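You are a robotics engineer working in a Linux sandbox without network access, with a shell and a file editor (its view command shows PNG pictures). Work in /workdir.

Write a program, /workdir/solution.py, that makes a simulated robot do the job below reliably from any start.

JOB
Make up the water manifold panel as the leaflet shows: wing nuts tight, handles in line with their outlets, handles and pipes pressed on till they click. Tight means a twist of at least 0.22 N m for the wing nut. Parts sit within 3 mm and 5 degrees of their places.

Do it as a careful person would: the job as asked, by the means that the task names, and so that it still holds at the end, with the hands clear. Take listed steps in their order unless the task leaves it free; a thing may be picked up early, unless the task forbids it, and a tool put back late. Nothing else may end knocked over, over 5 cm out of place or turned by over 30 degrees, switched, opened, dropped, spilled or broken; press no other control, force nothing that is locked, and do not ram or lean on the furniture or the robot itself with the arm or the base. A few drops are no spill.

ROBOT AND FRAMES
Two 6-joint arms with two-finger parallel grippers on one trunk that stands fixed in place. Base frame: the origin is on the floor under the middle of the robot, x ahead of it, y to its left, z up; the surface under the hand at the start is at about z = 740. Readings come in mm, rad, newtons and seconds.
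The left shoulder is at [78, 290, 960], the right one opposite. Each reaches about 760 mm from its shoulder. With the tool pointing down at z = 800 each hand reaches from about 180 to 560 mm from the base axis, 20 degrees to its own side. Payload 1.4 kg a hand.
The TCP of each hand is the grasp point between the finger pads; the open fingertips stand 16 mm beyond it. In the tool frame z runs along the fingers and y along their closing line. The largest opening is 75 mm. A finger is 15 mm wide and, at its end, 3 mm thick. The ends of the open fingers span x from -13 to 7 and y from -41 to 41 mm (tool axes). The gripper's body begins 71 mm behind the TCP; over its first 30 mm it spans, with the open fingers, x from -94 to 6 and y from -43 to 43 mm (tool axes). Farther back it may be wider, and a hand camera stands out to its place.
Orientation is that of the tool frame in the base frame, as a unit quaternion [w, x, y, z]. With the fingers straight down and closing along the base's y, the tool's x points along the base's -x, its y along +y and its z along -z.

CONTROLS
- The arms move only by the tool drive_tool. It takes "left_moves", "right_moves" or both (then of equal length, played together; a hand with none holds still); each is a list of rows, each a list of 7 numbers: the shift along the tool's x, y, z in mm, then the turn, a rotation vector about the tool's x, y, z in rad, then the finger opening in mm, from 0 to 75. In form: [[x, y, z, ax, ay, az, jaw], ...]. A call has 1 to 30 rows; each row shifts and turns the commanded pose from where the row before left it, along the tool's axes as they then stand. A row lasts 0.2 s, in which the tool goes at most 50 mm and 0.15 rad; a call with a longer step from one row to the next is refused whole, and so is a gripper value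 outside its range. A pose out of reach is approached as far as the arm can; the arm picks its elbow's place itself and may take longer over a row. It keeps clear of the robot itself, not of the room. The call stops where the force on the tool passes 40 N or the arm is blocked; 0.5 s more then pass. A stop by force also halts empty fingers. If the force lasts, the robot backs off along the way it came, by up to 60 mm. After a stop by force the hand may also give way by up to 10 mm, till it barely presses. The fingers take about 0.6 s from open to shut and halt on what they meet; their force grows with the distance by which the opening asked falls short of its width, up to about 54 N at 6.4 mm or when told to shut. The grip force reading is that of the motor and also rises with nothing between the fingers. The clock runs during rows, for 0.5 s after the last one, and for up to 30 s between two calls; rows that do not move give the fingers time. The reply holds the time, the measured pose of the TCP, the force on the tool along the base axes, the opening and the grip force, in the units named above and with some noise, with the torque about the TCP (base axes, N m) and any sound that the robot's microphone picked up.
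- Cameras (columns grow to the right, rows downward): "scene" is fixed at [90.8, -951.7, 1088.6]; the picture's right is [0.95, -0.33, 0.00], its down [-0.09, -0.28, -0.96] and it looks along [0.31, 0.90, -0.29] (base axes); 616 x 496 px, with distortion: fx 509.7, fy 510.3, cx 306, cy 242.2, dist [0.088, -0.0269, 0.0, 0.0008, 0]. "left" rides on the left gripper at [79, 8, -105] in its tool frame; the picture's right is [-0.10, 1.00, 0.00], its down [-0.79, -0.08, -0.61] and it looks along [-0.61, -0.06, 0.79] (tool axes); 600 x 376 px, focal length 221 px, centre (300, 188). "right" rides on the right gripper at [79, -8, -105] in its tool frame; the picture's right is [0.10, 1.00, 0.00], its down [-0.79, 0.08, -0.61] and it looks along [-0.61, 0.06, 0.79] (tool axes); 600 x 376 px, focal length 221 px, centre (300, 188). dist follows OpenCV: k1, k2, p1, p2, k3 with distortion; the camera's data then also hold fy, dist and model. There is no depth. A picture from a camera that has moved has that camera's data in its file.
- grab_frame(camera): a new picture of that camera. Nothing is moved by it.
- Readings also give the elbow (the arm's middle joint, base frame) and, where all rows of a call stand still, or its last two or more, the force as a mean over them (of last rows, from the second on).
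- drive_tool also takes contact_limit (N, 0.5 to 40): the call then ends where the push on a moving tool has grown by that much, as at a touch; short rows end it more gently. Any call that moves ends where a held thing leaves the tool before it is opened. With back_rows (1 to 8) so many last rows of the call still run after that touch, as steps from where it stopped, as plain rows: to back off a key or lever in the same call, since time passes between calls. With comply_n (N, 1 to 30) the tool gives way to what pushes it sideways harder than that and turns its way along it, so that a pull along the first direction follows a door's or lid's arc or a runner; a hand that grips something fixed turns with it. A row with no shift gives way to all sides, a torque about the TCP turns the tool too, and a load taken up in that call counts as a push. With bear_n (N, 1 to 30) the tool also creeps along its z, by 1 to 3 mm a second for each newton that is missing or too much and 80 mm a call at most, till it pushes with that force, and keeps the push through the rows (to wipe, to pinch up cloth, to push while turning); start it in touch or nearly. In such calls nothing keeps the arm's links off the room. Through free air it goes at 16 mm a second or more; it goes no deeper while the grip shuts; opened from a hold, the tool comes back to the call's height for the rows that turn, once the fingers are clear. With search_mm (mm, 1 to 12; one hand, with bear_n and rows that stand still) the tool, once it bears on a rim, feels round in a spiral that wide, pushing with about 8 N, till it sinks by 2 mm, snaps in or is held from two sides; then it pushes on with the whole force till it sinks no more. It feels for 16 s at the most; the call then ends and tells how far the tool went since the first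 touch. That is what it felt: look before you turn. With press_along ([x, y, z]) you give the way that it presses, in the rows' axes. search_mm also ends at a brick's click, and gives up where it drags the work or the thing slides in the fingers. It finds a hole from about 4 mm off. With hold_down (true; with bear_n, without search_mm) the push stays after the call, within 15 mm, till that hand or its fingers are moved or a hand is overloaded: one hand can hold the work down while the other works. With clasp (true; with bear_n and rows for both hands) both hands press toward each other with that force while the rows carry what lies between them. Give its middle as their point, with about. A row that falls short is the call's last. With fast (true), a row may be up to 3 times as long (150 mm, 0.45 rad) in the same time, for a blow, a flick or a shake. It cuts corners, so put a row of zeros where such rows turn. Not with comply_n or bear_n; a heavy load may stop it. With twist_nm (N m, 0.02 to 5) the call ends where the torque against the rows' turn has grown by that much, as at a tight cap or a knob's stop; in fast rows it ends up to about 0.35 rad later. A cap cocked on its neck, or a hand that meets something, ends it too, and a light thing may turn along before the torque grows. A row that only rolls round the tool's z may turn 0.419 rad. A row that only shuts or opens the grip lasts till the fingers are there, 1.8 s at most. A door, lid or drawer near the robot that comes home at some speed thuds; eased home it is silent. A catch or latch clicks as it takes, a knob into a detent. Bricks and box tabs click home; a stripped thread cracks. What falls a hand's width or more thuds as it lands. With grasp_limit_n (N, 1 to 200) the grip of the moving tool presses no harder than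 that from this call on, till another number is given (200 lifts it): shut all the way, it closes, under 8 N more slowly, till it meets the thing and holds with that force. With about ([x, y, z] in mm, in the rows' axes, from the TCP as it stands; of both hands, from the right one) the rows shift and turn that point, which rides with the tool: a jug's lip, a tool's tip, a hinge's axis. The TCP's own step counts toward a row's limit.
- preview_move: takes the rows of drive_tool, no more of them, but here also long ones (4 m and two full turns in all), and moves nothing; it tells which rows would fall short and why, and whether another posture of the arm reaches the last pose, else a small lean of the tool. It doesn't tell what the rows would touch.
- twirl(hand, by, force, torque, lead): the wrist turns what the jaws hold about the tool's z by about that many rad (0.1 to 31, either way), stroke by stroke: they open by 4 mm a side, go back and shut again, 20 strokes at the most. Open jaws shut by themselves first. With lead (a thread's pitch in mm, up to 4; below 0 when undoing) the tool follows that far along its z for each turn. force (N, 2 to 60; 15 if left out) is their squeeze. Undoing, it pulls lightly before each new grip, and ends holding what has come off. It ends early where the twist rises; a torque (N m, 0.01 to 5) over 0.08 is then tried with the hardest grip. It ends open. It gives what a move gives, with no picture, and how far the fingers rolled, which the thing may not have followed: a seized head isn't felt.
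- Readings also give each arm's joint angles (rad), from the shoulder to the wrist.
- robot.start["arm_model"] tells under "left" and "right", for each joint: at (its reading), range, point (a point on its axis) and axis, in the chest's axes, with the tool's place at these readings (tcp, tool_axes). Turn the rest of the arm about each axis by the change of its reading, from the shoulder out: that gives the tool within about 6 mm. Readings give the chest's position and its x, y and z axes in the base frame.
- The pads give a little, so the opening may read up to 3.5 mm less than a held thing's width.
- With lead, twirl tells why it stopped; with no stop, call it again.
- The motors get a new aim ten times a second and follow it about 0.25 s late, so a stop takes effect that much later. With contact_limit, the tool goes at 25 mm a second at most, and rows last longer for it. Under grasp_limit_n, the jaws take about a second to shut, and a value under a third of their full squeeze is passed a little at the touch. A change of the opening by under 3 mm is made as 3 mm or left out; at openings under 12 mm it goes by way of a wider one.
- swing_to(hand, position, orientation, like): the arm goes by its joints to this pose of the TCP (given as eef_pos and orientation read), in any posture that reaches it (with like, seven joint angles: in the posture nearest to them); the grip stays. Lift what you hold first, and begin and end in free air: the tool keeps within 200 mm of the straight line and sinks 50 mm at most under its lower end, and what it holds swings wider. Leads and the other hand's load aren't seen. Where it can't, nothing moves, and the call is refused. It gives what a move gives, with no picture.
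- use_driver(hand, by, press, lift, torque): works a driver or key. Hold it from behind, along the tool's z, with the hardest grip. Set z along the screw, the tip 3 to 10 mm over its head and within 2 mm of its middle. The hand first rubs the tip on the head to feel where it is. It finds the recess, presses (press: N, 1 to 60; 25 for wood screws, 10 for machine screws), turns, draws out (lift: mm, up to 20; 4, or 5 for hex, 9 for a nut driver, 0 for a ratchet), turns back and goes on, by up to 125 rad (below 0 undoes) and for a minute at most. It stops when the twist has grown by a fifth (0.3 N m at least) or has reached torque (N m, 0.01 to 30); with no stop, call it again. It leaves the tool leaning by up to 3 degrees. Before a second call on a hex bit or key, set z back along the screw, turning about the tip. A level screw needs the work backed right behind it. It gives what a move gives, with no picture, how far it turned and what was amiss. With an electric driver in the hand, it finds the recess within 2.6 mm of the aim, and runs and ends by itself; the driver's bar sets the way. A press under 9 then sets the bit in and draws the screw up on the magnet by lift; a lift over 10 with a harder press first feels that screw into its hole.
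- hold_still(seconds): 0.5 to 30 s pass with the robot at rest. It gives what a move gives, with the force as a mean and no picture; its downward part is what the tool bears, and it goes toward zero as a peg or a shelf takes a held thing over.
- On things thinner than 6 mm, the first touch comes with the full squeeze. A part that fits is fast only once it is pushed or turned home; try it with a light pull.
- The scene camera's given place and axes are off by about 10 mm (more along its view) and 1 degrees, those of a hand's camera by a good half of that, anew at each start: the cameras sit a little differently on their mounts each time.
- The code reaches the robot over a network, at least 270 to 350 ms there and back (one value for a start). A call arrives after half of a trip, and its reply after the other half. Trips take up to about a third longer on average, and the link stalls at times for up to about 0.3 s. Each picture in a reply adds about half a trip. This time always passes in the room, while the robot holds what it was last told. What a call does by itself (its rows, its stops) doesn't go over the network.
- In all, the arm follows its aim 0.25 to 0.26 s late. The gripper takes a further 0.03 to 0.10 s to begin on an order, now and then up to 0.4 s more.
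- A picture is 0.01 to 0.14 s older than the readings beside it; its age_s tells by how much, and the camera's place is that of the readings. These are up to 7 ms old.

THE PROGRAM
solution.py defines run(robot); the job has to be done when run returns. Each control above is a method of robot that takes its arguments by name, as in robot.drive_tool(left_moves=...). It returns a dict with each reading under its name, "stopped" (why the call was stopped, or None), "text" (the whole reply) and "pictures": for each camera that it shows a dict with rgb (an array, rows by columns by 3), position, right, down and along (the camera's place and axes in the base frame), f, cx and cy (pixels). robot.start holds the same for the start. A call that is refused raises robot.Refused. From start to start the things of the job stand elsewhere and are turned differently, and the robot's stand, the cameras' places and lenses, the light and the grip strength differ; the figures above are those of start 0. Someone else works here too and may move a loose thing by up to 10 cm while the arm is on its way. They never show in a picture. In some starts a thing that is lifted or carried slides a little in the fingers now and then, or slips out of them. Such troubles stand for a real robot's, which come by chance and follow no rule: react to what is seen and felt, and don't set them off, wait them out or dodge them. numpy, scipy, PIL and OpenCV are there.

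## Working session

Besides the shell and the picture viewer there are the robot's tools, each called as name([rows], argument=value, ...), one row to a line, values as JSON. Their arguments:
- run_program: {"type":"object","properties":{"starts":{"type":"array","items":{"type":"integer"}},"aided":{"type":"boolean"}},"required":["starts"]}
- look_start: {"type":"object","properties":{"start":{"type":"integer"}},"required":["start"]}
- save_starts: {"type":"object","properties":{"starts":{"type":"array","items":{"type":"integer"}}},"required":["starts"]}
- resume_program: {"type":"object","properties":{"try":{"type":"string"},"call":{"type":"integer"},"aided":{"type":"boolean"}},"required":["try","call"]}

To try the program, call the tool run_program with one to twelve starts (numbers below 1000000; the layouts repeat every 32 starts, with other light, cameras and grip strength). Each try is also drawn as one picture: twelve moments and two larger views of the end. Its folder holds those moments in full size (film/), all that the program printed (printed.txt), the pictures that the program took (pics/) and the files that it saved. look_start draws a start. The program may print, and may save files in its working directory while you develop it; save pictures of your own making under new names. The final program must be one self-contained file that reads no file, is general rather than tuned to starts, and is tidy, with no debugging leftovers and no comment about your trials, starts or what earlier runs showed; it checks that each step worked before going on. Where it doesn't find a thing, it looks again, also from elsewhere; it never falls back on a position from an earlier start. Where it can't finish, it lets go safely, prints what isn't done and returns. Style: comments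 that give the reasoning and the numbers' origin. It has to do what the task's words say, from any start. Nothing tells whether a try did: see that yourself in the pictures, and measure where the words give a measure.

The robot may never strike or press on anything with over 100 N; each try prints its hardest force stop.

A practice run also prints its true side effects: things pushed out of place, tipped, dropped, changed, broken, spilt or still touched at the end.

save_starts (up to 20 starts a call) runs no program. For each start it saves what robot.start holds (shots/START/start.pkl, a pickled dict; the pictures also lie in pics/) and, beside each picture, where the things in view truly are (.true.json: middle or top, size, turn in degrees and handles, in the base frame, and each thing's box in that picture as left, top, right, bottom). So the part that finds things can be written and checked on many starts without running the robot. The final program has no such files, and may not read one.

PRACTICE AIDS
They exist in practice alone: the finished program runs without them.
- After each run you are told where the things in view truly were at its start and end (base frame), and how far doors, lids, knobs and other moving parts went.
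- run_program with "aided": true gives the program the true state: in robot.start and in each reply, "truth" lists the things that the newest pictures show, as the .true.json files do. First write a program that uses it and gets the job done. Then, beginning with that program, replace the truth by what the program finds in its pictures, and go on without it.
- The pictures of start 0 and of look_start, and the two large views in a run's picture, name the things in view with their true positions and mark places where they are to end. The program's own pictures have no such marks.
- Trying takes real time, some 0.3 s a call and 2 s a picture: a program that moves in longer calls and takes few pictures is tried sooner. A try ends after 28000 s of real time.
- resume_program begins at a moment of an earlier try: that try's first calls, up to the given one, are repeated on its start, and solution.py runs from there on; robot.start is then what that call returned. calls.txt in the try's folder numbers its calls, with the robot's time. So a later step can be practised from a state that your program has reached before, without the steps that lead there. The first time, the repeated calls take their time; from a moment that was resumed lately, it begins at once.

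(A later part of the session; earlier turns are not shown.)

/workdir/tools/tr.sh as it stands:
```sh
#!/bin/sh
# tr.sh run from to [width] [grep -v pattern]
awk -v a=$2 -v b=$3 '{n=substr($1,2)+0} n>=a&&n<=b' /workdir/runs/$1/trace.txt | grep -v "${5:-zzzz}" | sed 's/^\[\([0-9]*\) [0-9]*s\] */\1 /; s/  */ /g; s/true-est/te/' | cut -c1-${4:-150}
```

run_program(starts=[57,59,48,56,60,47,87,64], aided=true)

```text
start 57: the program ran to its end; ended at 3155 s after 1459 calls; force stops 0; side effects: none; picture: runs/036_start57/film.png
truly, at the start (base frame, mm): manifold panel middle [489.0, -111.0, 796.0], turned -91.0 degrees; hot manifold middle [527.0, -334.0, 779.0], turned 179.0 degrees; clamp bar middle [423.0, -440.0, 760.0], turned -1.0 degrees; cold manifold middle [532.0, 111.0, 779.0], turned -1.0 degrees; clamp bar middle [430.0, 220.0, 760.0], turned -1.0 degrees; wing nut middle [322.0, -491.0, 761.0], turned 24.0 degrees; red valve handle middle [336.0, -111.0, 763.0], turned 177.0 degrees; red pipe stub middle [610.0, -457.0, 799.0], turned -91.0 degrees; red valve handle middle [339.0, -303.0, 763.0], turned 178.0 degrees; red pipe stub middle [550.0, -456.0, 799.0], turned -91.0 degrees; red valve handle middle [375.0, -283.0, 763.0], turned -6.0 degrees; red pipe stub middle [490.0, -456.0, 799.0], turned -91.0 degrees; wing nut middle [367.0, 226.0, 761.0], turned 81.0 degrees; blue valve handle middle [363.0, 70.0, 763.0], turned -91.0 degrees; blue pipe stub middle [617.0, 233.0, 799.0], turned -91.0 degrees; blue valve handle middle [346.0, 113.0, 763.0], turned -39.0 degrees
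truly, at the end (base frame, mm): manifold panel middle [489.0, -110.0, 796.0], turned -91.0 degrees; hot manifold middle [555.0, -104.0, 803.0], turned -91.0 degrees; clamp bar middle [487.0, -203.0, 818.0], turned 89.0 degrees; cold manifold middle [423.0, -105.0, 803.0], turned 89.0 degrees; clamp bar middle [490.0, -18.0, 818.0], turned 92.0 degrees; wing nut middle [487.0, -202.0, 834.0], turned 73.0 degrees; red valve handle middle [556.0, -160.0, 820.0], turned 89.0 degrees; red pipe stub middle [598.0, -61.0, 854.0], turned -36.0 degrees; red valve handle middle [557.0, -60.0, 820.0], turned 89.0 degrees; red pipe stub middle [597.0, -111.0, 854.0], turned -20.0 degrees; red valve handle middle [556.0, -110.0, 820.0], turned -92.0 degrees; red pipe stub middle [597.0, -161.0, 854.0], turned -35.0 degrees; wing nut middle [490.0, -18.0, 834.0], turned -91.0 degrees; blue valve handle middle [421.0, -160.0, 820.0], turned -91.0 degrees; blue pipe stub middle [380.0, -160.0, 854.0], turned -132.0 degrees; blue valve handle middle [422.0, -111.0, 820.0], turned -91.0 degrees
0 troubles: The panel is made up.

start 59: the program ran to its end; ended at 3341 s after 1495 calls; force stops 0; side effects: none; picture: runs/036_start59/film.png
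truly, at the start (base frame, mm): manifold panel middle [490.0, -90.0, 796.0], turned -90.0 degrees; hot manifold middle [531.0, -313.0, 779.0], turned 180.0 degrees; clamp bar middle [428.0, -420.0, 760.0], turned 0.0 degrees; cold manifold middle [515.0, 116.0, 779.0], turned 0.0 degrees; clamp bar middle [464.0, 239.0, 760.0], turned -179.0 degrees; wing nut middle [365.0, -445.0, 764.0], turned -90.0 degrees; red valve handle middle [378.0, -273.0, 763.0], turned 107.0 degrees; red pipe stub middle [615.0, -435.0, 799.0], turned -90.0 degrees; red valve handle middle [316.0, -71.0, 758.0], turned 82.0 degrees; red pipe stub middle [555.0, -435.0, 799.0], turned -90.0 degrees; red valve handle middle [628.0, -390.0, 763.0], turned -86.0 degrees; red pipe stub middle [495.0, -435.0, 799.0], turned -90.0 degrees; wing nut middle [365.0, 265.0, 764.0], turned -90.0 degrees; blue valve handle middle [329.0, 70.0, 763.0], turned -11.0 degrees; blue pipe stub middle [615.0, 255.0, 799.0], turned -90.0 degrees; blue valve handle middle [362.0, 145.0, 763.0], turned -90.0 degrees
truly, at the end (base frame, mm): manifold panel middle [490.0, -89.0, 796.0], turned -90.0 degrees; hot manifold middle [556.0, -82.0, 803.0], turned -90.0 degrees; clamp bar middle [489.0, -181.0, 818.0], turned 90.0 degrees; cold manifold middle [424.0, -82.0, 803.0], turned 89.0 degrees; clamp bar middle [490.0, 3.0, 818.0], turned 89.0 degrees; wing nut middle [489.0, -181.0, 834.0], turned 116.0 degrees; red valve handle middle [557.0, -138.0, 820.0], turned 89.0 degrees; red pipe stub middle [599.0, -39.0, 854.0], turned -34.0 degrees; red valve handle middle [558.0, -38.0, 820.0], turned 90.0 degrees; red pipe stub middle [598.0, -89.0, 854.0], turned -27.0 degrees; red valve handle middle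 [557.0, -88.0, 820.0], turned -90.0 degrees; red pipe stub middle [598.0, -139.0, 854.0], turned -31.0 degrees; wing nut middle [490.0, 3.0, 834.0], turned -33.0 degrees; blue valve handle middle [422.0, -138.0, 820.0], turned -91.0 degrees; blue pipe stub middle [381.0, -137.0, 854.0], turned -150.0 degrees; blue valve handle middle [423.0, -38.0, 820.0], turned -90.0 degrees
2 troubles: the hot manifold is not where I thought; the grip on the red handle reads 0.0 mm; The panel is made up.

start 48: the program ran to its end; ended at 2837 s after 1248 calls; force stops 0; side effects: none; picture: runs/036_start48/film.png
truly, at the start (base frame, mm): manifold panel middle [391.0, -97.0, 796.0], turned -90.0 degrees; hot manifold middle [431.0, -320.0, 779.0], turned 180.0 degrees; clamp bar middle [327.0, -427.0, 760.0], turned 0.0 degrees; cold manifold middle [434.0, 125.0, 779.0], turned 0.0 degrees; clamp bar middle [331.0, 233.0, 760.0], turned 0.0 degrees; wing nut middle [272.0, -420.0, 761.0], turned 14.0 degrees; red valve handle middle [231.0, -253.0, 763.0], turned 165.0 degrees; red pipe stub middle [514.0, -443.0, 799.0], turned -90.0 degrees; red valve handle middle [258.0, -309.0, 763.0], turned -47.0 degrees; red pipe stub middle [454.0, -443.0, 799.0], turned -90.0 degrees; red valve handle middle [261.0, -387.0, 763.0], turned -90.0 degrees; red pipe stub middle [394.0, -442.0, 799.0], turned -90.0 degrees; wing nut middle [268.0, 258.0, 764.0], turned -90.0 degrees; blue valve handle middle [209.0, -40.0, 748.0], turned 141.0 degrees; blue pipe stub middle [518.0, 247.0, 799.0], turned -90.0 degrees; blue valve handle middle [232.0, 100.0, 763.0], turned 155.0 degrees
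truly, at the end (base frame, mm): manifold panel middle [390.0, -96.0, 796.0], turned -90.0 degrees; hot manifold middle [456.0, -90.0, 803.0], turned -91.0 degrees; clamp bar middle [389.0, -189.0, 818.0], turned 89.0 degrees; cold manifold middle [324.0, -89.0, 803.0], turned 89.0 degrees; clamp bar middle [390.0, -4.0, 818.0], turned 89.0 degrees; wing nut middle [391.0, -4.0, 834.0], turned 22.0 degrees; red valve handle middle [458.0, -46.0, 820.0], turned 90.0 degrees; red pipe stub middle [499.0, -46.0, 854.0], turned 90.0 degrees; red valve handle middle [457.0, -146.0, 820.0], turned -91.0 degrees; red pipe stub middle [498.0, -96.0, 854.0], turned -63.0 degrees; red valve handle middle [457.0, -96.0, 820.0], turned -90.0 degrees; red pipe stub middle [498.0, -146.0, 854.0], turned 132.0 degrees; wing nut middle [389.0, -188.0, 834.0], turned 173.0 degrees; blue valve handle middle [323.0, -95.0, 820.0], turned -91.0 degrees; blue pipe stub middle [281.0, -145.0, 854.0], turned -119.0 degrees; blue valve handle middle [322.0, -145.0, 820.0], turned 89.0 degrees
0 troubles: The panel is made up.

start 56: the program ran to its end; ended at 3034 s after 1463 calls; force stops 0; side effects: none; picture: runs/036_start56/film.png
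truly, at the start (base frame, mm): manifold panel middle [540.0, -190.0, 796.0], turned -90.0 degrees; hot manifold middle [581.0, -413.0, 779.0], turned 180.0 degrees; clamp bar middle [387.0, -447.0, 760.0], turned -145.0 degrees; cold manifold middle [581.0, 33.0, 779.0], turned 0.0 degrees; clamp bar middle [478.0, 140.0, 760.0], turned 0.0 degrees; wing nut middle [471.0, -562.0, 761.0], turned -107.0 degrees; red valve handle middle [357.0, -147.0, 749.0], turned 43.0 degrees; red pipe stub middle [665.0, -535.0, 799.0], turned -90.0 degrees; red valve handle middle [361.0, -541.0, 749.0], turned 21.0 degrees; red pipe stub middle [605.0, -535.0, 799.0], turned -90.0 degrees; red valve handle middle [356.0, -288.0, 748.0], turned -48.0 degrees; red pipe stub middle [545.0, -535.0, 799.0], turned -90.0 degrees; wing nut middle [413.0, 140.0, 761.0], turned -7.0 degrees; blue valve handle middle [423.0, 2.0, 763.0], turned -40.0 degrees; blue pipe stub middle [665.0, 155.0, 799.0], turned -90.0 degrees; blue valve handle middle [376.0, -58.0, 763.0], turned 11.0 degrees
truly, at the end (base frame, mm): manifold panel middle [540.0, -190.0, 796.0], turned -90.0 degrees; hot manifold middle [606.0, -183.0, 803.0], turned -90.0 degrees; clamp bar middle [540.0, -98.0, 818.0], turned -90.0 degrees; cold manifold middle [475.0, -184.0, 803.0], turned 90.0 degrees; clamp bar middle [540.0, -282.0, 818.0], turned -92.0 degrees; wing nut middle [540.0, -98.0, 834.0], turned 18.0 degrees; red valve handle middle [607.0, -239.0, 820.0], turned 89.0 degrees; red pipe stub middle [649.0, -140.0, 854.0], turned -30.0 degrees; red valve handle middle [607.0, -189.0, 820.0], turned 89.0 degrees; red pipe stub middle [648.0, -190.0, 854.0], turned -28.0 degrees; red valve handle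 middle [608.0, -139.0, 820.0], turned -90.0 degrees; red pipe stub middle [648.0, -240.0, 854.0], turned -60.0 degrees; wing nut middle [539.0, -282.0, 834.0], turned 12.0 degrees; blue valve handle middle [473.0, -190.0, 820.0], turned -90.0 degrees; blue pipe stub middle [432.0, -240.0, 854.0], turned -143.0 degrees; blue valve handle middle [473.0, -240.0, 820.0], turned -91.0 degrees
0 troubles: The panel is made up.

start 60: the program ran to its end; ended at 2996 s after 1389 calls; force stops 0; side effects: none; picture: runs/036_start60/film.png
truly, at the start (base frame, mm): manifold panel middle [540.0, -90.0, 796.0], turned -90.0 degrees; hot manifold middle [581.0, -313.0, 779.0], turned 180.0 degrees; clamp bar middle [478.0, -420.0, 760.0], turned 0.0 degrees; cold manifold middle [581.0, 133.0, 779.0], turned 0.0 degrees; clamp bar middle [478.0, 240.0, 760.0], turned 0.0 degrees; wing nut middle [415.0, -445.0, 764.0], turned -90.0 degrees; red valve handle middle [414.0, -334.0, 763.0], turned -67.0 degrees; red pipe stub middle [665.0, -435.0, 799.0], turned -90.0 degrees; red valve handle middle [377.0, -160.0, 763.0], turned -145.0 degrees; red pipe stub middle [605.0, -435.0, 799.0], turned -90.0 degrees; red valve handle middle [364.0, -416.0, 757.0], turned -87.0 degrees; red pipe stub middle [545.0, -435.0, 799.0], turned -90.0 degrees; wing nut middle [403.0, 245.0, 761.0], turned 57.0 degrees; blue valve handle middle [412.0, 90.0, 763.0], turned -90.0 degrees; blue pipe stub middle [665.0, 255.0, 799.0], turned -90.0 degrees; blue valve handle middle [416.0, 128.0, 763.0], turned 106.0 degrees
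truly, at the end (base frame, mm): manifold panel middle [542.0, -90.0, 796.0], turned -90.0 degrees; hot manifold middle [607.0, -85.0, 803.0], turned -90.0 degrees; clamp bar middle [541.0, -182.0, 818.0], turned 90.0 degrees; cold manifold middle [476.0, -84.0, 803.0], turned 89.0 degrees; clamp bar middle [542.0, 2.0, 818.0], turned 90.0 degrees; wing nut middle [541.0, -182.0, 834.0], turned -21.0 degrees; red valve handle middle [608.0, -141.0, 820.0], turned -90.0 degrees; red pipe stub middle [650.0, -41.0, 854.0], turned -29.0 degrees; red valve handle middle [608.0, -91.0, 820.0], turned -90.0 degrees; red pipe stub middle [649.0, -91.0, 854.0], turned -31.0 degrees; red valve handle middle [609.0, -41.0, 820.0], turned -90.0 degrees; red pipe stub middle [649.0, -141.0, 854.0], turned -61.0 degrees; wing nut middle [543.0, 2.0, 834.0], turned -25.0 degrees; blue valve handle middle [475.0, -140.0, 820.0], turned -90.0 degrees; blue pipe stub middle [434.0, -139.0, 854.0], turned -90.0 degrees; blue valve handle middle [475.0, -90.0, 820.0], turned 89.0 degrees
0 troubles: The panel is made up.

start 47: the program ran to its end; ended at 3466 s after 1557 calls; force stops 0; side effects: none; picture: runs/036_start47/film.png
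truly, at the start (base frame, mm): manifold panel middle [543.0, -153.0, 796.0], turned -92.0 degrees; hot manifold middle [546.0, -370.0, 779.0], turned -178.0 degrees; clamp bar middle [446.0, -480.0, 760.0], turned 2.0 degrees; cold manifold middle [534.0, 76.0, 779.0], turned 2.0 degrees; clamp bar middle [428.0, 180.0, 760.0], turned 2.0 degrees; wing nut middle [373.0, -432.0, 761.0], turned 7.0 degrees; red valve handle middle [526.0, -455.0, 763.0], turned 80.0 degrees; red pipe stub middle [634.0, -490.0, 799.0], turned -88.0 degrees; red valve handle middle [371.0, -372.0, 763.0], turned 71.0 degrees; red pipe stub middle [574.0, -491.0, 799.0], turned -88.0 degrees; red valve handle middle [550.0, -515.0, 763.0], turned 92.0 degrees; red pipe stub middle [514.0, -493.0, 799.0], turned -88.0 degrees; wing nut middle [357.0, 183.0, 761.0], turned -57.0 degrees; blue valve handle middle [352.0, -122.0, 763.0], turned 130.0 degrees; blue pipe stub middle [615.0, 200.0, 799.0], turned -88.0 degrees; blue valve handle middle [387.0, 67.0, 763.0], turned 6.0 degrees
truly, at the end (base frame, mm): manifold panel middle [545.0, -151.0, 796.0], turned -92.0 degrees; hot manifold middle [612.0, -147.0, 803.0], turned -92.0 degrees; clamp bar middle [542.0, -243.0, 818.0], turned 88.0 degrees; cold manifold middle [480.0, -143.0, 803.0], turned 88.0 degrees; clamp bar middle [548.0, -59.0, 818.0], turned 88.0 degrees; wing nut middle [542.0, -243.0, 834.0], turned 70.0 degrees; red valve handle middle [613.0, -153.0, 820.0], turned -91.0 degrees; red pipe stub middle [656.0, -104.0, 854.0], turned -34.0 degrees; red valve handle middle [611.0, -203.0, 820.0], turned 88.0 degrees; red pipe stub middle [654.0, -154.0, 854.0], turned -34.0 degrees; red valve handle middle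 [615.0, -103.0, 820.0], turned 85.0 degrees; red pipe stub middle [652.0, -204.0, 854.0], turned -45.0 degrees; wing nut middle [548.0, -59.0, 834.0], turned 0.0 degrees; blue valve handle middle [477.0, -199.0, 820.0], turned 88.0 degrees; blue pipe stub middle [436.0, -197.0, 854.0], turned -104.0 degrees; blue valve handle middle [481.0, -99.0, 820.0], turned -92.0 degrees
1 troubles: I do not find the tray; The panel is made up.

start 87: the program ran to its end; ended at 5691 s after 2357 calls; force stops 0; side effects: none; picture: runs/036_start87/film.png
truly, at the start (base frame, mm): manifold panel middle [548.0, -95.0, 796.0], turned -90.0 degrees; hot manifold middle [590.0, -317.0, 779.0], turned -180.0 degrees; clamp bar middle [488.0, -426.0, 760.0], turned 0.0 degrees; cold manifold middle [587.0, 128.0, 779.0], turned 0.0 degrees; clamp bar middle [483.0, 234.0, 760.0], turned 0.0 degrees; wing nut middle [405.0, -443.0, 761.0], turned 152.0 degrees; red valve handle middle [425.0, -263.0, 763.0], turned 126.0 degrees; red pipe stub middle [675.0, -439.0, 799.0], turned -90.0 degrees; red valve handle middle [421.0, -331.0, 763.0], turned -90.0 degrees; red pipe stub middle [615.0, -440.0, 799.0], turned -90.0 degrees; red valve handle middle [408.0, -374.0, 763.0], turned 143.0 degrees; red pipe stub middle [555.0, -440.0, 799.0], turned -90.0 degrees; wing nut middle [412.0, 147.0, 761.0], turned 130.0 degrees; blue valve handle middle [357.0, 227.0, 748.0], turned -1.0 degrees; blue pipe stub middle [670.0, 251.0, 799.0], turned -90.0 degrees; blue valve handle middle [383.0, 17.0, 763.0], turned 1.0 degrees
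truly, at the end (base frame, mm): manifold panel middle [549.0, -95.0, 796.0], turned -90.0 degrees; hot manifold middle [615.0, -90.0, 803.0], turned -90.0 degrees; clamp bar middle [550.0, -186.0, 818.0], turned 88.0 degrees; cold manifold middle [484.0, -88.0, 803.0], turned 90.0 degrees; clamp bar middle [550.0, -3.0, 818.0], turned 87.0 degrees; wing nut middle [550.0, -187.0, 834.0], turned 96.0 degrees; red valve handle middle [616.0, -96.0, 822.0], turned 89.0 degrees; red pipe stub middle [676.0, -439.0, 799.0], turned -90.0 degrees; red valve handle middle [616.0, -146.0, 820.0], turned -90.0 degrees; red pipe stub middle [616.0, -439.0, 799.0], turned -90.0 degrees; red valve handle middle [616.0, -46.0, 820.0], turned 88.0 degrees; red pipe stub middle [556.0, -440.0, 799.0], turned -90.0 degrees; wing nut middle [549.0, -3.0, 834.0], turned -148.0 degrees; blue valve handle middle [483.0, -94.0, 820.0], turned -90.0 degrees; blue pipe stub middle [670.0, 251.0, 799.0], turned -90.0 degrees; blue valve handle middle [483.0, -44.0, 820.0], turned -90.0 degrees
7 troubles: the clamp bar is not right on its seat; the red handle has not clicked; I do not find a red handle; I do not find a red handle; I do not find a red handle; I do not find a red handle; I do not find a red handle; Not done: 3 x red pipe not fitted, 3 x blue pipe not fitted, 1 x red h

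start 64: the program ran to its end; ended at 3200 s after 1480 calls; force stops 0; side effects: none; picture: runs/036_start64/film.png
truly, at the start (base frame, mm): manifold panel middle [440.0, -133.0, 796.0], turned -90.0 degrees; hot manifold middle [482.0, -356.0, 779.0], turned -180.0 degrees; clamp bar middle [379.0, -464.0, 760.0], turned 0.0 degrees; cold manifold middle [480.0, 90.0, 779.0], turned 0.0 degrees; clamp bar middle [377.0, 196.0, 760.0], turned 0.0 degrees; wing nut middle [326.0, -352.0, 761.0], turned 35.0 degrees; red valve handle middle [288.0, -493.0, 763.0], turned -154.0 degrees; red pipe stub middle [566.0, -478.0, 799.0], turned -90.0 degrees; red valve handle middle [237.0, -397.0, 749.0], turned 44.0 degrees; red pipe stub middle [506.0, -478.0, 799.0], turned -90.0 degrees; red valve handle middle [331.0, -436.0, 763.0], turned 102.0 degrees; red pipe stub middle [446.0, -478.0, 799.0], turned -90.0 degrees; wing nut middle [328.0, 210.0, 761.0], turned 30.0 degrees; blue valve handle middle [265.0, -8.0, 748.0], turned 0.0 degrees; blue pipe stub middle [564.0, 212.0, 799.0], turned -90.0 degrees; blue valve handle middle [264.0, 206.0, 748.0], turned 44.0 degrees
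truly, at the end (base frame, mm): manifold panel middle [439.0, -133.0, 796.0], turned -90.0 degrees; hot manifold middle [505.0, -126.0, 803.0], turned -90.0 degrees; clamp bar middle [440.0, -225.0, 818.0], turned 90.0 degrees; cold manifold middle [374.0, -127.0, 803.0], turned 90.0 degrees; clamp bar middle [438.0, -40.0, 818.0], turned 89.0 degrees; wing nut middle [439.0, -225.0, 834.0], turned 102.0 degrees; red valve handle middle [506.0, -82.0, 820.0], turned -90.0 degrees; red pipe stub middle [547.0, -82.0, 854.0], turned -58.0 degrees; red valve handle middle [506.0, -132.0, 820.0], turned -90.0 degrees; red pipe stub middle [547.0, -182.0, 854.0], turned -45.0 degrees; red valve handle middle [506.0, -182.0, 820.0], turned 90.0 degrees; red pipe stub middle [547.0, -132.0, 854.0], turned 167.0 degrees; blue valve handle middle [372.0, -133.0, 820.0], turned -90.0 degrees; blue pipe stub middle [331.0, -182.0, 854.0], turned -138.0 degrees; blue valve handle middle [372.0, -83.0, 820.0], turned 90.0 degrees; blue pipe stub middle [331.0, -132.0, 854.0], turned -133.0 degrees
2 troubles: the blue handle lies otherwise than I planned for; the wing nut is not where I thought; The panel is made up.
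```

```bash
cd /workdir; grep -n "PRINT\|STEP" runs/036_start87/trace.txt | cut -c1-200; for d in runs/036_*; do tail -1 $d/trace.txt; done
```

```text
1:[0 13s] STEP <lambda> tray
48:[125 345s] STEP fit_manifold hot manifold
76:[167 447s] STEP fit_manifold cold manifold
107:[210 582s] STEP fit_bar clamp bar
141:[264 696s] STEP fit_bar clamp bar
174:[320 832s] PRINT Trouble: the clamp bar is not right on its seat
175:[320 832s] STEP fit_bar clamp bar
217:[383 985s] STEP fit_nut wing nut
318:[730 1887s] STEP fit_nut wing nut
413:[1041 2745s] STEP fit_handle red handle
445:[1087 2879s] STEP fit_handle red handle
486:[1145 3113s] PRINT Trouble: the red handle has not clicked
487:[1145 3113s] STEP fit_handle red handle
513:[1186 3217s] STEP fit_handle blue handle
551:[1252 3366s] STEP fit_handle blue handle
601:[1342 3577s] STEP fit_handle blue handle
784:[1568 4108s] STEP fit_handle red handle
919:[1736 4455s] PRINT Trouble: I do not find a red handle
920:[1736 4456s] STEP fit_handle red handle
1033:[1900 4803s] PRINT Trouble: I do not find a red handle
1034:[1900 4803s] STEP fit_handle red handle
1137:[2045 5129s] PRINT Trouble: I do not find a red handle
1138:[2045 5130s] STEP fit_handle red handle
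1254:[2191 5456s] PRINT Trouble: I do not find a red handle
1255:[2191 5456s] STEP fit_handle red handle
1380:[2353 5788s] PRINT Trouble: I do not find a red handle
1381:[2353 5789s] STEP park 
1382:[2355 5793s] STEP park 
1383:[2357 5795s] PRINT Not done: 3 x red pipe not fitted, 3 x blue pipe not fitted, 1 x red handle not fitted
1384:[2357 5796s] PRINT calls 2357 secs 5796 cpu 1167 MB 469
[1557 4359s] PRINT calls 1557 secs 4359 cpu 357 MB 465
[1248 3688s] PRINT calls 1248 secs 3688 cpu 350 MB 471
[1463 3871s] PRINT calls 1463 secs 3871 cpu 385 MB 526
[1459 4042s] PRINT calls 1459 secs 4042 cpu 380 MB 457
[1495 4160s] PRINT calls 1495 secs 4160 cpu 369 MB 465
[1389 3878s] PRINT calls 1389 secs 3878 cpu 336 MB 456
[1480 3995s] PRINT calls 1480 secs 3995 cpu 397 MB 471
[2357 5796s] PRINT calls 2357 secs 5796 cpu 1167 MB 469
```

```bash
cd /workdir; sh tools/tr.sh 036_start87 1087 1150 150; echo ...; sh tools/tr.sh 036_start87 1342 1385 150 | head -50; echo ...; sh tools/tr.sh 036_start87 1568 1600 150 | head -30
```

```text
1087 look 158 r pan 0.64 redhan 0.70 te [ 1.3 0.7 -0.2] yaw 0 tilt 0
1087 MARK 08
1087 STEP fit_handle red handle
1087 ROUTE red handle [ 422. -260. 763.] tilt 1 cost 5.8 right w 16.0 d 10 lean [40. 40.] goal 0 [610. -91. 811.] 1s
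1091 look 159 r pan 0.78 blupip 0.44 redhan 0.85 redhan 0.40 te [ 0.6 0.1 -0. ] yaw 36 tilt 0
1092 settle r [-3.5 -1.1 -1.2 -0.2 0.4 0.1] lead [ 3. 5. -8. -5. -1. 6.]
1094 look 160 r pan 0.74 redhan 0.86 te [-1.4 -2.1 0.5] yaw 36 tilt 0
1095 settle r [-5.1 -3.9 -1.4 -0.5 1.2 -0.8] lead [ 6. 10. -6. -23. -14. -1.]
1096 settle r [-4.3 -3.6 -1.2 -0.6 1.1 -1. ] lead [ 3. 9. -4. -23. -18. -4.]
1097 settle r [-2.7 -2.4 -1.1 -0.8 0.7 -0.7] lead [ -2. 7. -5. -11. -21. -3.]
1098 settle r [-0.4 -1.4 -0.4 -0.3 -0.2 -0.3] lead [ 1. 2. -6. 7. -7. 0.]
1099 grip [-0.4 -1.4 -0.4 -0.3 -0.2 -0.3] 14.6
1102 look 161 r pan 0.77 redhan 0.43 redhan 0.75 te [-1.6 -2.6 0.5] yaw 36 tilt 0
1106 look 162 r pan 0.60 redhan 0.32 redhan 0.84 [ 2.5 2.5 39.2] t0.5 y0.7 te [-4.9 0.3 1.8] yaw 2 tilt 5
1107 settle r [-2.5 -0.7 -3.7 -0.2 0.6 -0. ] lead [-1. -2. -5. -4. -0. -2.]
1109 look 163 r pan 0.64 redhan 0.34 winnut 0.33 redhan 0.60 [-3.8 0.9 17.5] t0.9 y0.2 te [-4.8 0.9 2.6] yaw 2 tilt 7
1110 settle r [-1.9 -1.1 -3.2 -0.3 0.5 -0.1] lead [-0. -2. -4. -3. -1. -0.]
1111 settle r [-0.8 -0.1 -0.7 -0.2 0.1 0.1] lead [-1. -0. -1. -2. -2. 2.]
1113 look 164 r pan 0.69 redhan 0.29 redhan 0.65 [-0.3 -0.9 15.4] t0.2 y-0.1 te [-4.2 0.6 1.6] yaw 2 tilt 7
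1114 down [ 0.8 0.3 10.7] t0.4 y0.1 push 0 F [-9.5, -4.7, 0.3] 
1115 down [2.2 0.2 9.9] t0.9 y0.1 push 0 F [7.2, 2.8, 3.1] 
1116 down [ 2.9 -0.3 10. ] t0.6 y-0.2 push 3 F [5.2, 2.7, 5.6] 
1117 down [ 3.1 -0. 10.1] t0.8 y-0.1 push 6 F [4.7, 3.2, 7.6] 
1119 down [ 0.4 0.3 16.6] t0.3 y0.1 push 0 F [-6.2, -1.9, -1.4] 
1121 look 165 r pan 0.72 redhan 0.32 winnut 0.44 redhan 0.58 [ 0.1 0.9 17.9] t2.1 y-0.0 te [-3.9 0.8 2.1] yaw 2 tilt 7
1122 settle r [-1.4 -1.3 -2.6 -0.1 0.5 -0. ] lead [ 2. -3. -0. -6. 3. -0.]
1123 settle r [-1.4 -0.1 -1.3 -0. 0.3 0.1] lead [-0. 1. -4. -2. 2. 0.]
1124 settle r [ 0.5 1.1 -0.7 -0.1 -0.1 0.2] lead [-1. -3. 4. 1. 0. 3.]
1125 settle r [ 1.3 0.2 0.6 0. -0.1 0. ] lead [ 1. -3. 9. -4. 0. 1.]
1126 down [ 1.7 0.4 10.4] t0.6 y0.0 push 0 F [-1.9, 0.0, 1.2] 
1127 down [4.8 0.2 8.8] t1.3 y-0.2 push 0 F [6.6, 3.2, -0.1] 
1128 down [4.5 1.2 9.3] t1.4 y-0.1 push 3 F [-1.4, -0.7, 1.5] 
1129 down [5. 1.7 5.9] t1.3 y-0.3 push 6 F [1.2, 0.0, -0.5] 
1132 look 166 r pan 0.60 redhan 0.41 winnut 0.40 redhan 0.36 [4.8 0.5 5. ] t1.1 y-0.4 te [-4.2 0.4 1. ] yaw 2 tilt 3
1133 press [1.2 0.1 2.3] t0.8 y-0.1 push 0 F [-0.03, -0.24, 3.01] 
1134 press [2.3 0.4 0.3] t0.6 y-0.2 push 7 F [0.03, -0.24, 4.77] 
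1135 press [ 2. 0.6 -0.3] t0.5 y-0.3 push 7 F [-1.07, -0.88, 6.35] 
1136 press [ 1.9 -0. -1.1] t0.5 y-0.1 push 14 F [-5.55, -2.26, 14.12] 
1137 press [ 1.7 -1.1 -2.5] t0.4 y-0.3 push 21 F [-4.74, -1.79, 22.14] 
1138 press [ 1.1 -1.2 -3.4] t0.4 y-0.4 push 21 F [-5.65, -2.22, 23.3] 
1139 press [ 1.1 -1.7 -3.7] t0.5 y-0.5 push 21 F [-5.4, -1.76, 23.34] 
1140 press [ 0.7 -2.5 -8.2] t0.7 y-0.4 push 28 F [-3.19, -0.89, 25.55] 
1145 look 167 r pan 0.63 redhan 0.66 te [ 0.6 -0.3 0.3] yaw -1 tilt 0
1145 PRINT Trouble: the red handle has not clicked
1145 STEP fit_handle red handle
1147 ROUTE red handle [ 406. -372. 763.] tilt 1 cost 6.1 right w 16.0 d 10 lean [39. 40.] goal 0 [610. -41. 812.] 1s
...
1342 look 206 r pan 0.80 redhan 0.41 bluhan 0.72 te [ 0.8 0.6 -0.4] yaw 0 tilt 0
1342 MARK 11
1342 STEP fit_handle blue handle
1346 look 207 r pan 0.85 redhan 0.33 
1350 look 208 r pan 0.75 bluhan 0.44 
1350 search red handle [610. -90. 822.] -> [609. -90. 828.] tilt 144 0.15
1350 search red handle [608. -89. 830.] -> [611. -91. 823.] tilt 82 0.21
1350 search red handle [ 696. -103. 761.] -> [ 694. -118. 765.] tilt 41 0.13
1350 search red handle [695. -35. 761.] -> [704. -28. 762.] tilt 56 0.08
1350 search red handle [597. 75. 761.] -> [597. 66. 767.] tilt 111 0.01
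1350 search red handle [557. 74. 761.] -> [548. 52. 781.] tilt 87 0.00
1354 look 209 r pan 0.73 
1354 search red handle [608. -89. 830.] -> [610. -89. 824.] tilt 79 0.24
1354 search red handle [ 649. -117. 785.] -> [ 647. -125. 791.] tilt 66 0.00
1354 search red handle [ 649. -145. 837.] -> [ 652. -158. 842.] tilt 127 0.06
1354 search red handle [ 696. -104. 761.] -> [ 663. -125. 768.] tilt 105 0.00
1354 search red handle [695. -36. 761.] -> [662. -62. 766.] tilt 47 0.00
1358 look 210 r pan 0.69 
1362 look 211 r pan 0.74 redhan 0.40 
1362 search red handle [610. -89. 824.] -> [611. -97. 832.] tilt 0 0.20
1366 look 212 r pan 0.88 
1366 search red handle [612. -85. 819.] -> [611. -97. 831.] tilt 0 0.27
1366 search red handle [ 653. -116. 785.] -> [ 649. -114. 782.] tilt 25 0.08
1366 search red handle [651. -52. 785.] -> [633. -51. 810.] tilt 0 0.00
1366 search red handle [654. 20. 779.] -> [651. 10. 772.] tilt 87 0.02
1366 search red handle [537. 77. 761.] -> [517. 53. 762.] tilt 180 0.00
1370 look 213 r pan 0.71 
1370 search red handle [616. -69. 779.] -> [610. -90. 821.] tilt 180 0.32
1370 search red handle [ 653. -116. 785.] -> [ 649. -117. 792.] tilt 131 0.06
1370 search red handle [651. -52. 785.] -> [638. -66. 798.] tilt 91 0.09
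1370 search red handle [687. -44. 761.] -> [666. -58. 763.] tilt 87 0.00
1370 search red handle [ 690. -168. 761.] -> [ 703. -175. 770.] tilt 55 0.17
1374 look 214 r pan 0.88 
1374 search red handle [620. -69. 779.] -> [621. -71. 802.] tilt 116 0.26
1374 search red handle [ 693. -127. 761.] -> [ 681. -123. 773.] tilt 61 0.03
1374 search red handle [ 645. -140. 837.] -> [ 639. -153. 791.] tilt 37 0.00
1374 search red handle [691. -47. 761.] -> [662. -66. 778.] tilt 89 0.02
1374 search red handle [593. 39. 779.] -> [579. 22. 789.] tilt 71 0.00
1378 look 215 r pan 0.76 hotman 0.41 redhan 0.15 
1382 look 216 r pan 0.67 redhan 0.28 
1382 search red handle [621. -71. 802.] -> [640. -65. 806.] tilt 148 0.14
...
1568 look 250 r pan 0.81 bluhan 0.66 te [ 0.8 0.5 -0.6] yaw 0 tilt 0
1568 MARK 12
1568 STEP fit_handle red handle
1572 look 251 r pan 0.76 redpip 0.35 
1576 look 252 r 
1580 look 253 r pan 0.74 hotman 0.44 blupip 0.27 redhan 0.39 
1580 search red handle [604. -69. 779.] -> [611. -90. 820.] tilt 87 0.18
1580 search red handle [652. -72. 785.] -> [652. -60. 835.] tilt 87 0.06
1580 search red handle [655. -4. 779.] -> [663. -5. 783.] tilt 87 0.03
1580 search red handle [ 654. -140. 837.] -> [ 658. -151. 838.] tilt 141 0.15
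1584 look 254 r pan 0.83 bluhan 0.38 
1584 search red handle [604. -69. 779.] -> [610. -90. 821.] tilt 87 0.19
1584 search red handle [651. -4. 779.] -> [654. -13. 786.] tilt 180 0.08
1584 search red handle [652. -72. 785.] -> [658. -63. 798.] tilt 90 0.15
1584 search red handle [ 654. -140. 837.] -> [ 651. -143. 838.] tilt 0 0.10
1584 search red handle [ 518. -147. 819.] -> [ 523. -160. 819.] tilt 72 0.03
1588 look 255 r pan 0.73 redhan 0.43 
1588 search red handle [604. -73. 779.] -> [611. -90. 821.] tilt 87 0.24
1588 search red handle [656. -72. 785.] -> [649. -67. 786.] tilt 87 0.10
1588 search red handle [651. -4. 779.] -> [654. -12. 786.] tilt 180 0.08
1588 search red handle [597. 63. 761.] -> [603. 48. 780.] tilt 87 0.06
1588 search red handle [ 654. -140. 837.] -> [ 650. -144. 840.] tilt 8 0.11
1592 look 256 r pan 0.79 
1596 look 257 r pan 0.66 
1596 search red handle [611. -90. 821.] -> [610. -93. 826.] tilt 99 0.30
1600 look 258 r pan 0.71 
1600 search red handle [609. -85. 819.] -> [609. -93. 826.] tilt 92 0.35
1600 search red handle [664. -55. 785.] -> [650. -62. 787.] tilt 114 0.07
1600 search red handle [605. 63. 761.] -> [613. 42. 763.] tilt 0 0.00
1600 search red handle [720. -66. 747.] -> [693. -71. 767.] tilt 86 0.05
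```

```bash
cd /workdir; sed -n 1,85p src/find.py; sed -n '/def lying/,$p' src/find.py; sed -n '/^class Thing/,/^class Limb/p' src/world.py; sed -n '/def share/,/^$/p' src/world.py
```

```text
# ---------------------------------------------------------------- finding things

def colour_mask(view, colour):
    a, b = np.moveaxis(tint(cv2.GaussianBlur(view.rgb, (0, 0), 0.7) * view.limb.balance), -1, 0)
    return {RED: (a > 0.17) & (a > 0.9 * b), BLUE: (b < -0.13) & (a < -0.02), WOOD: b > 0.1}[colour]


def blobs(mask, least):
    count, labels, stats, _ = cv2.connectedComponentsWithStats(mask.astype('u1'))
    return [np.argwhere(labels == k)[:, ::-1].astype(float) for k in range(1, count) if stats[k, 4] >= least]


def ground(view, uv, z):
    """Where the pixels' rays meet a level plane."""
    C = view.limb.camera
    rays = view.rays(uv) @ C[:3, :3].T
    return C[:3, 3] + rays * (z - C[2, 3]) / np.minimum(rays[..., 2:], -0.05)


def find_strips(view):
    """The middles of the panel's hot and cold strips: two parallel 150 x 26 mm patches, 216 mm apart."""
    strips = {}
    for colour in (RED, BLUE):
        strips[colour] = []
        for uv in blobs(colour_mask(view, colour), 80):
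            corners = cv2.boxPoints(cv2.minAreaRect(ground(view, uv, BOARD_Z + 4)[:, :2].astype('f4')))
            short, long = sorted([corners[1] - corners[0], corners[2] - corners[1]], key=np.linalg.norm)
            sizes = np.linalg.norm([long, short], axis=1)
            if 115 < sizes[0] < 200 and 15 < sizes[1] < 50 and view.inside(uv, 1).all():
                strips[colour].append((np.append(corners.mean(0), BOARD_Z + 4), np.append(unit(long), 0)))
    pairs = [(abs(np.linalg.norm(a - b) - 216) / 55 + abs(u @ unit(a - b)) / 0.3 + abs(v @ unit(a - b)) / 0.3, a, b)
             for a, u in strips[RED] for b, v in strips[BLUE]]
    misfit, hot, cold = min(pairs, key=lambda pair: pair[0], default=(9, None, None))
    return (hot, cold) if misfit < 1.8 else None


def pin(world, view, thing, local, seen, sigma):
    """Draws points of a thing toward the lines of sight through where they seem to be."""
    limb = view.limb
    sights = unit(carry(inv(limb.camera), np.array(seen)))
    A, J, miss = thing.jacobian() - limb.jacobian(camera=True), [], []
    for p, sight in zip(carry(thing.T, np.array(local, float)), sights @ limb.camera[:3, :3].T):
        across = np.eye(3) - np.outer(sight, sight)
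        J.append(np.c_[np.cross(p, across), across] @ A)
        miss.append(across @ (limb.camera[:3, 3] - p))
    world.measure(np.vstack(J), np.concatenate(miss), sigma)


def slopes(rgb):
    """The picture's gradients as a tensor (uu, uv, vv) of trace 1, and how much of an edge each pixel is."""
    smooth = cv2.GaussianBlur(rgb, (0, 0), 0.7)
    u, v = (cv2.Sobel(smooth, cv2.CV_32F, *order, scale=1 / 8) for order in ((1, 0), (0, 1)))
    tensor = np.array([u * u, u * v, v * v]).sum(3)
    size = tensor[0] + tensor[2] + 1e-6
    return tensor / size, size / (size + (2 + 0.025 * smooth.sum(2)) ** 2), size / cv2.dilate(size, None)


def clues(views, things, stuff, points):
    """How much the pictures show at each point that known things don't explain: that colour, or for greys any edges."""
    total, count = np.zeros((2,) + points.shape[:-1])
    for view in views:
        C, size = view.camera, view.size // 4
        uv = np.mgrid[:size[1], :size[0]][::-1].reshape(2, -1).T * 4 + 1.5
        _, seen, normal, _ = cast(things + view.fingers, C[:3, 3], view.rays(uv) @ C[:3, :3].T)
        seen, upward = seen.reshape(size[::-1]).astype('u1'), normal[:, 2].reshape(size[::-1]) > 0.9
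        if stuff in (RED, BLUE):
            sign, known = colour_mask(view, stuff), np.isin(seen, (stuff, HAND))
        elif stuff == WOOD:
            sign, known = colour_mask(view, stuff), seen != NONE
        else:
            sign = slopes(view.floats)[1] ** 2
            known = (seen != NONE) & ~(np.isin(seen, (MAT, WOOD)) & upward) | (cv2.dilate(seen, None) != seen)
            if stuff == BLACK:   # at least its sides are darker than the mat
                sign *= 0.3 + (cv2.erode(view.floats.sum(2), np.ones((5, 5))) < 0.6 * view.light)
        known = cv2.dilate(known.astype('u1'), None)
        p = carry(inv(C), points)
        uv = view.project(p)
        inside = view.inside(uv, 4) & (p[..., 2] > 40)
        u, v = np.moveaxis(np.rint(uv).astype(int) * inside[..., None], -1, 0)
        weight = inside * (known[v // 4, u // 4] == 0) * (250 / np.linalg.norm(p, axis=-1)) ** 4
        total, count = total + weight * sign[v, u], count + weight
    return total / (count + 0.1)

    def lying(self, rests, count=5000):
        """The best pose that lies on what is there: in one of its rests, or at any tilt where the ground has a step."""
        shape, relief = self.kind.shape, self.relief
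        xy = self.point[:2] + DICE.normal(size=(count, 2)) * self.reach / 2.2
        R = spin(UP, DICE.uniform(0, 2 * np.pi, count)) @ np.array(rests)[DICE.integers(len(rests), size=count), :3, :3]
        heights = relief.top(xy[:200] + DICE.normal(size=(200, 2)) * min(shape.radius / 3, 8))
        free = (np.ptp(heights) > 5) & (np.arange(count) % 2 == 0)
        R = rot(DICE.normal(size=(count, 3)) * [1, 1, 0] * min(12 / shape.radius, 0.5) * free[:, None]) @ R
        p = (shape.hull - shape.middle).astype('f4') @ R.transpose(0, 2, 1).astype('f4')
        z = (relief.top(xy[:, None] + 0.88 * p[..., :2]) - p[..., 2]).max(1)
        return self.refine(poses(R, np.c_[xy, z] - R @ shape.middle), free)
class Thing:
    """A rigid body whose pose is kept relative to its carrier: the room, another thing or a hand."""

    def __init__(self, world, name, shape, size=6, rough=False):
        self.world, self.name, self.shape, self.rough = world, name, shape, rough
        self.local, self.carrier = None, None
        self.misses = 0   # in how many pictures in a row it was not where I thought
        self.slot = world.allot(self, size)

    @property
    def T(self):
        return self.local if self.carrier is None else self.carrier.T @ self.local

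    def shift(self, step):
        if len(step) and self.local is not None:
            self.local = self.local @ nudge(step)

    def jacobian(self):
        J = np.zeros((6, len(self.world.P))) if self.carrier is None else self.carrier.jacobian()
        if self.slot.stop > self.slot.start:
            J[:, self.slot] = adjoint(self.T)
        return J

    def put(self, T, cov, carrier=None):
        """Starts the estimate afresh at this pose in the base frame."""
        self.carrier, self.local = carrier, T if carrier is None else inv(carrier.T) @ T
        P = self.world.P
        P[self.slot] = P[:, self.slot] = 0
        P[self.slot, self.slot] = cov

    def loosen(self, cov):
        self.world.P[self.slot, self.slot] += cov


class Ghost:
    """A shape at a pose relative to a thing, outside the filter."""
    rough = False

    def __init__(self, shape, local, carrier):
        self.shape, self.local, self.carrier = shape, local, carrier

    @property
    def T(self):
        return self.carrier.T @ self.local


class Limb:
    def share(self, *things):
        """The matched share of these things' edges, or None where too little of them is in sight."""
        seen = np.array([self.report[t] for t in things if t in self.report]).reshape(-1, 2)
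        return np.average(seen[:, 0], weights=seen[:, 1]) if seen[:, 1].sum() > 25 else None
```

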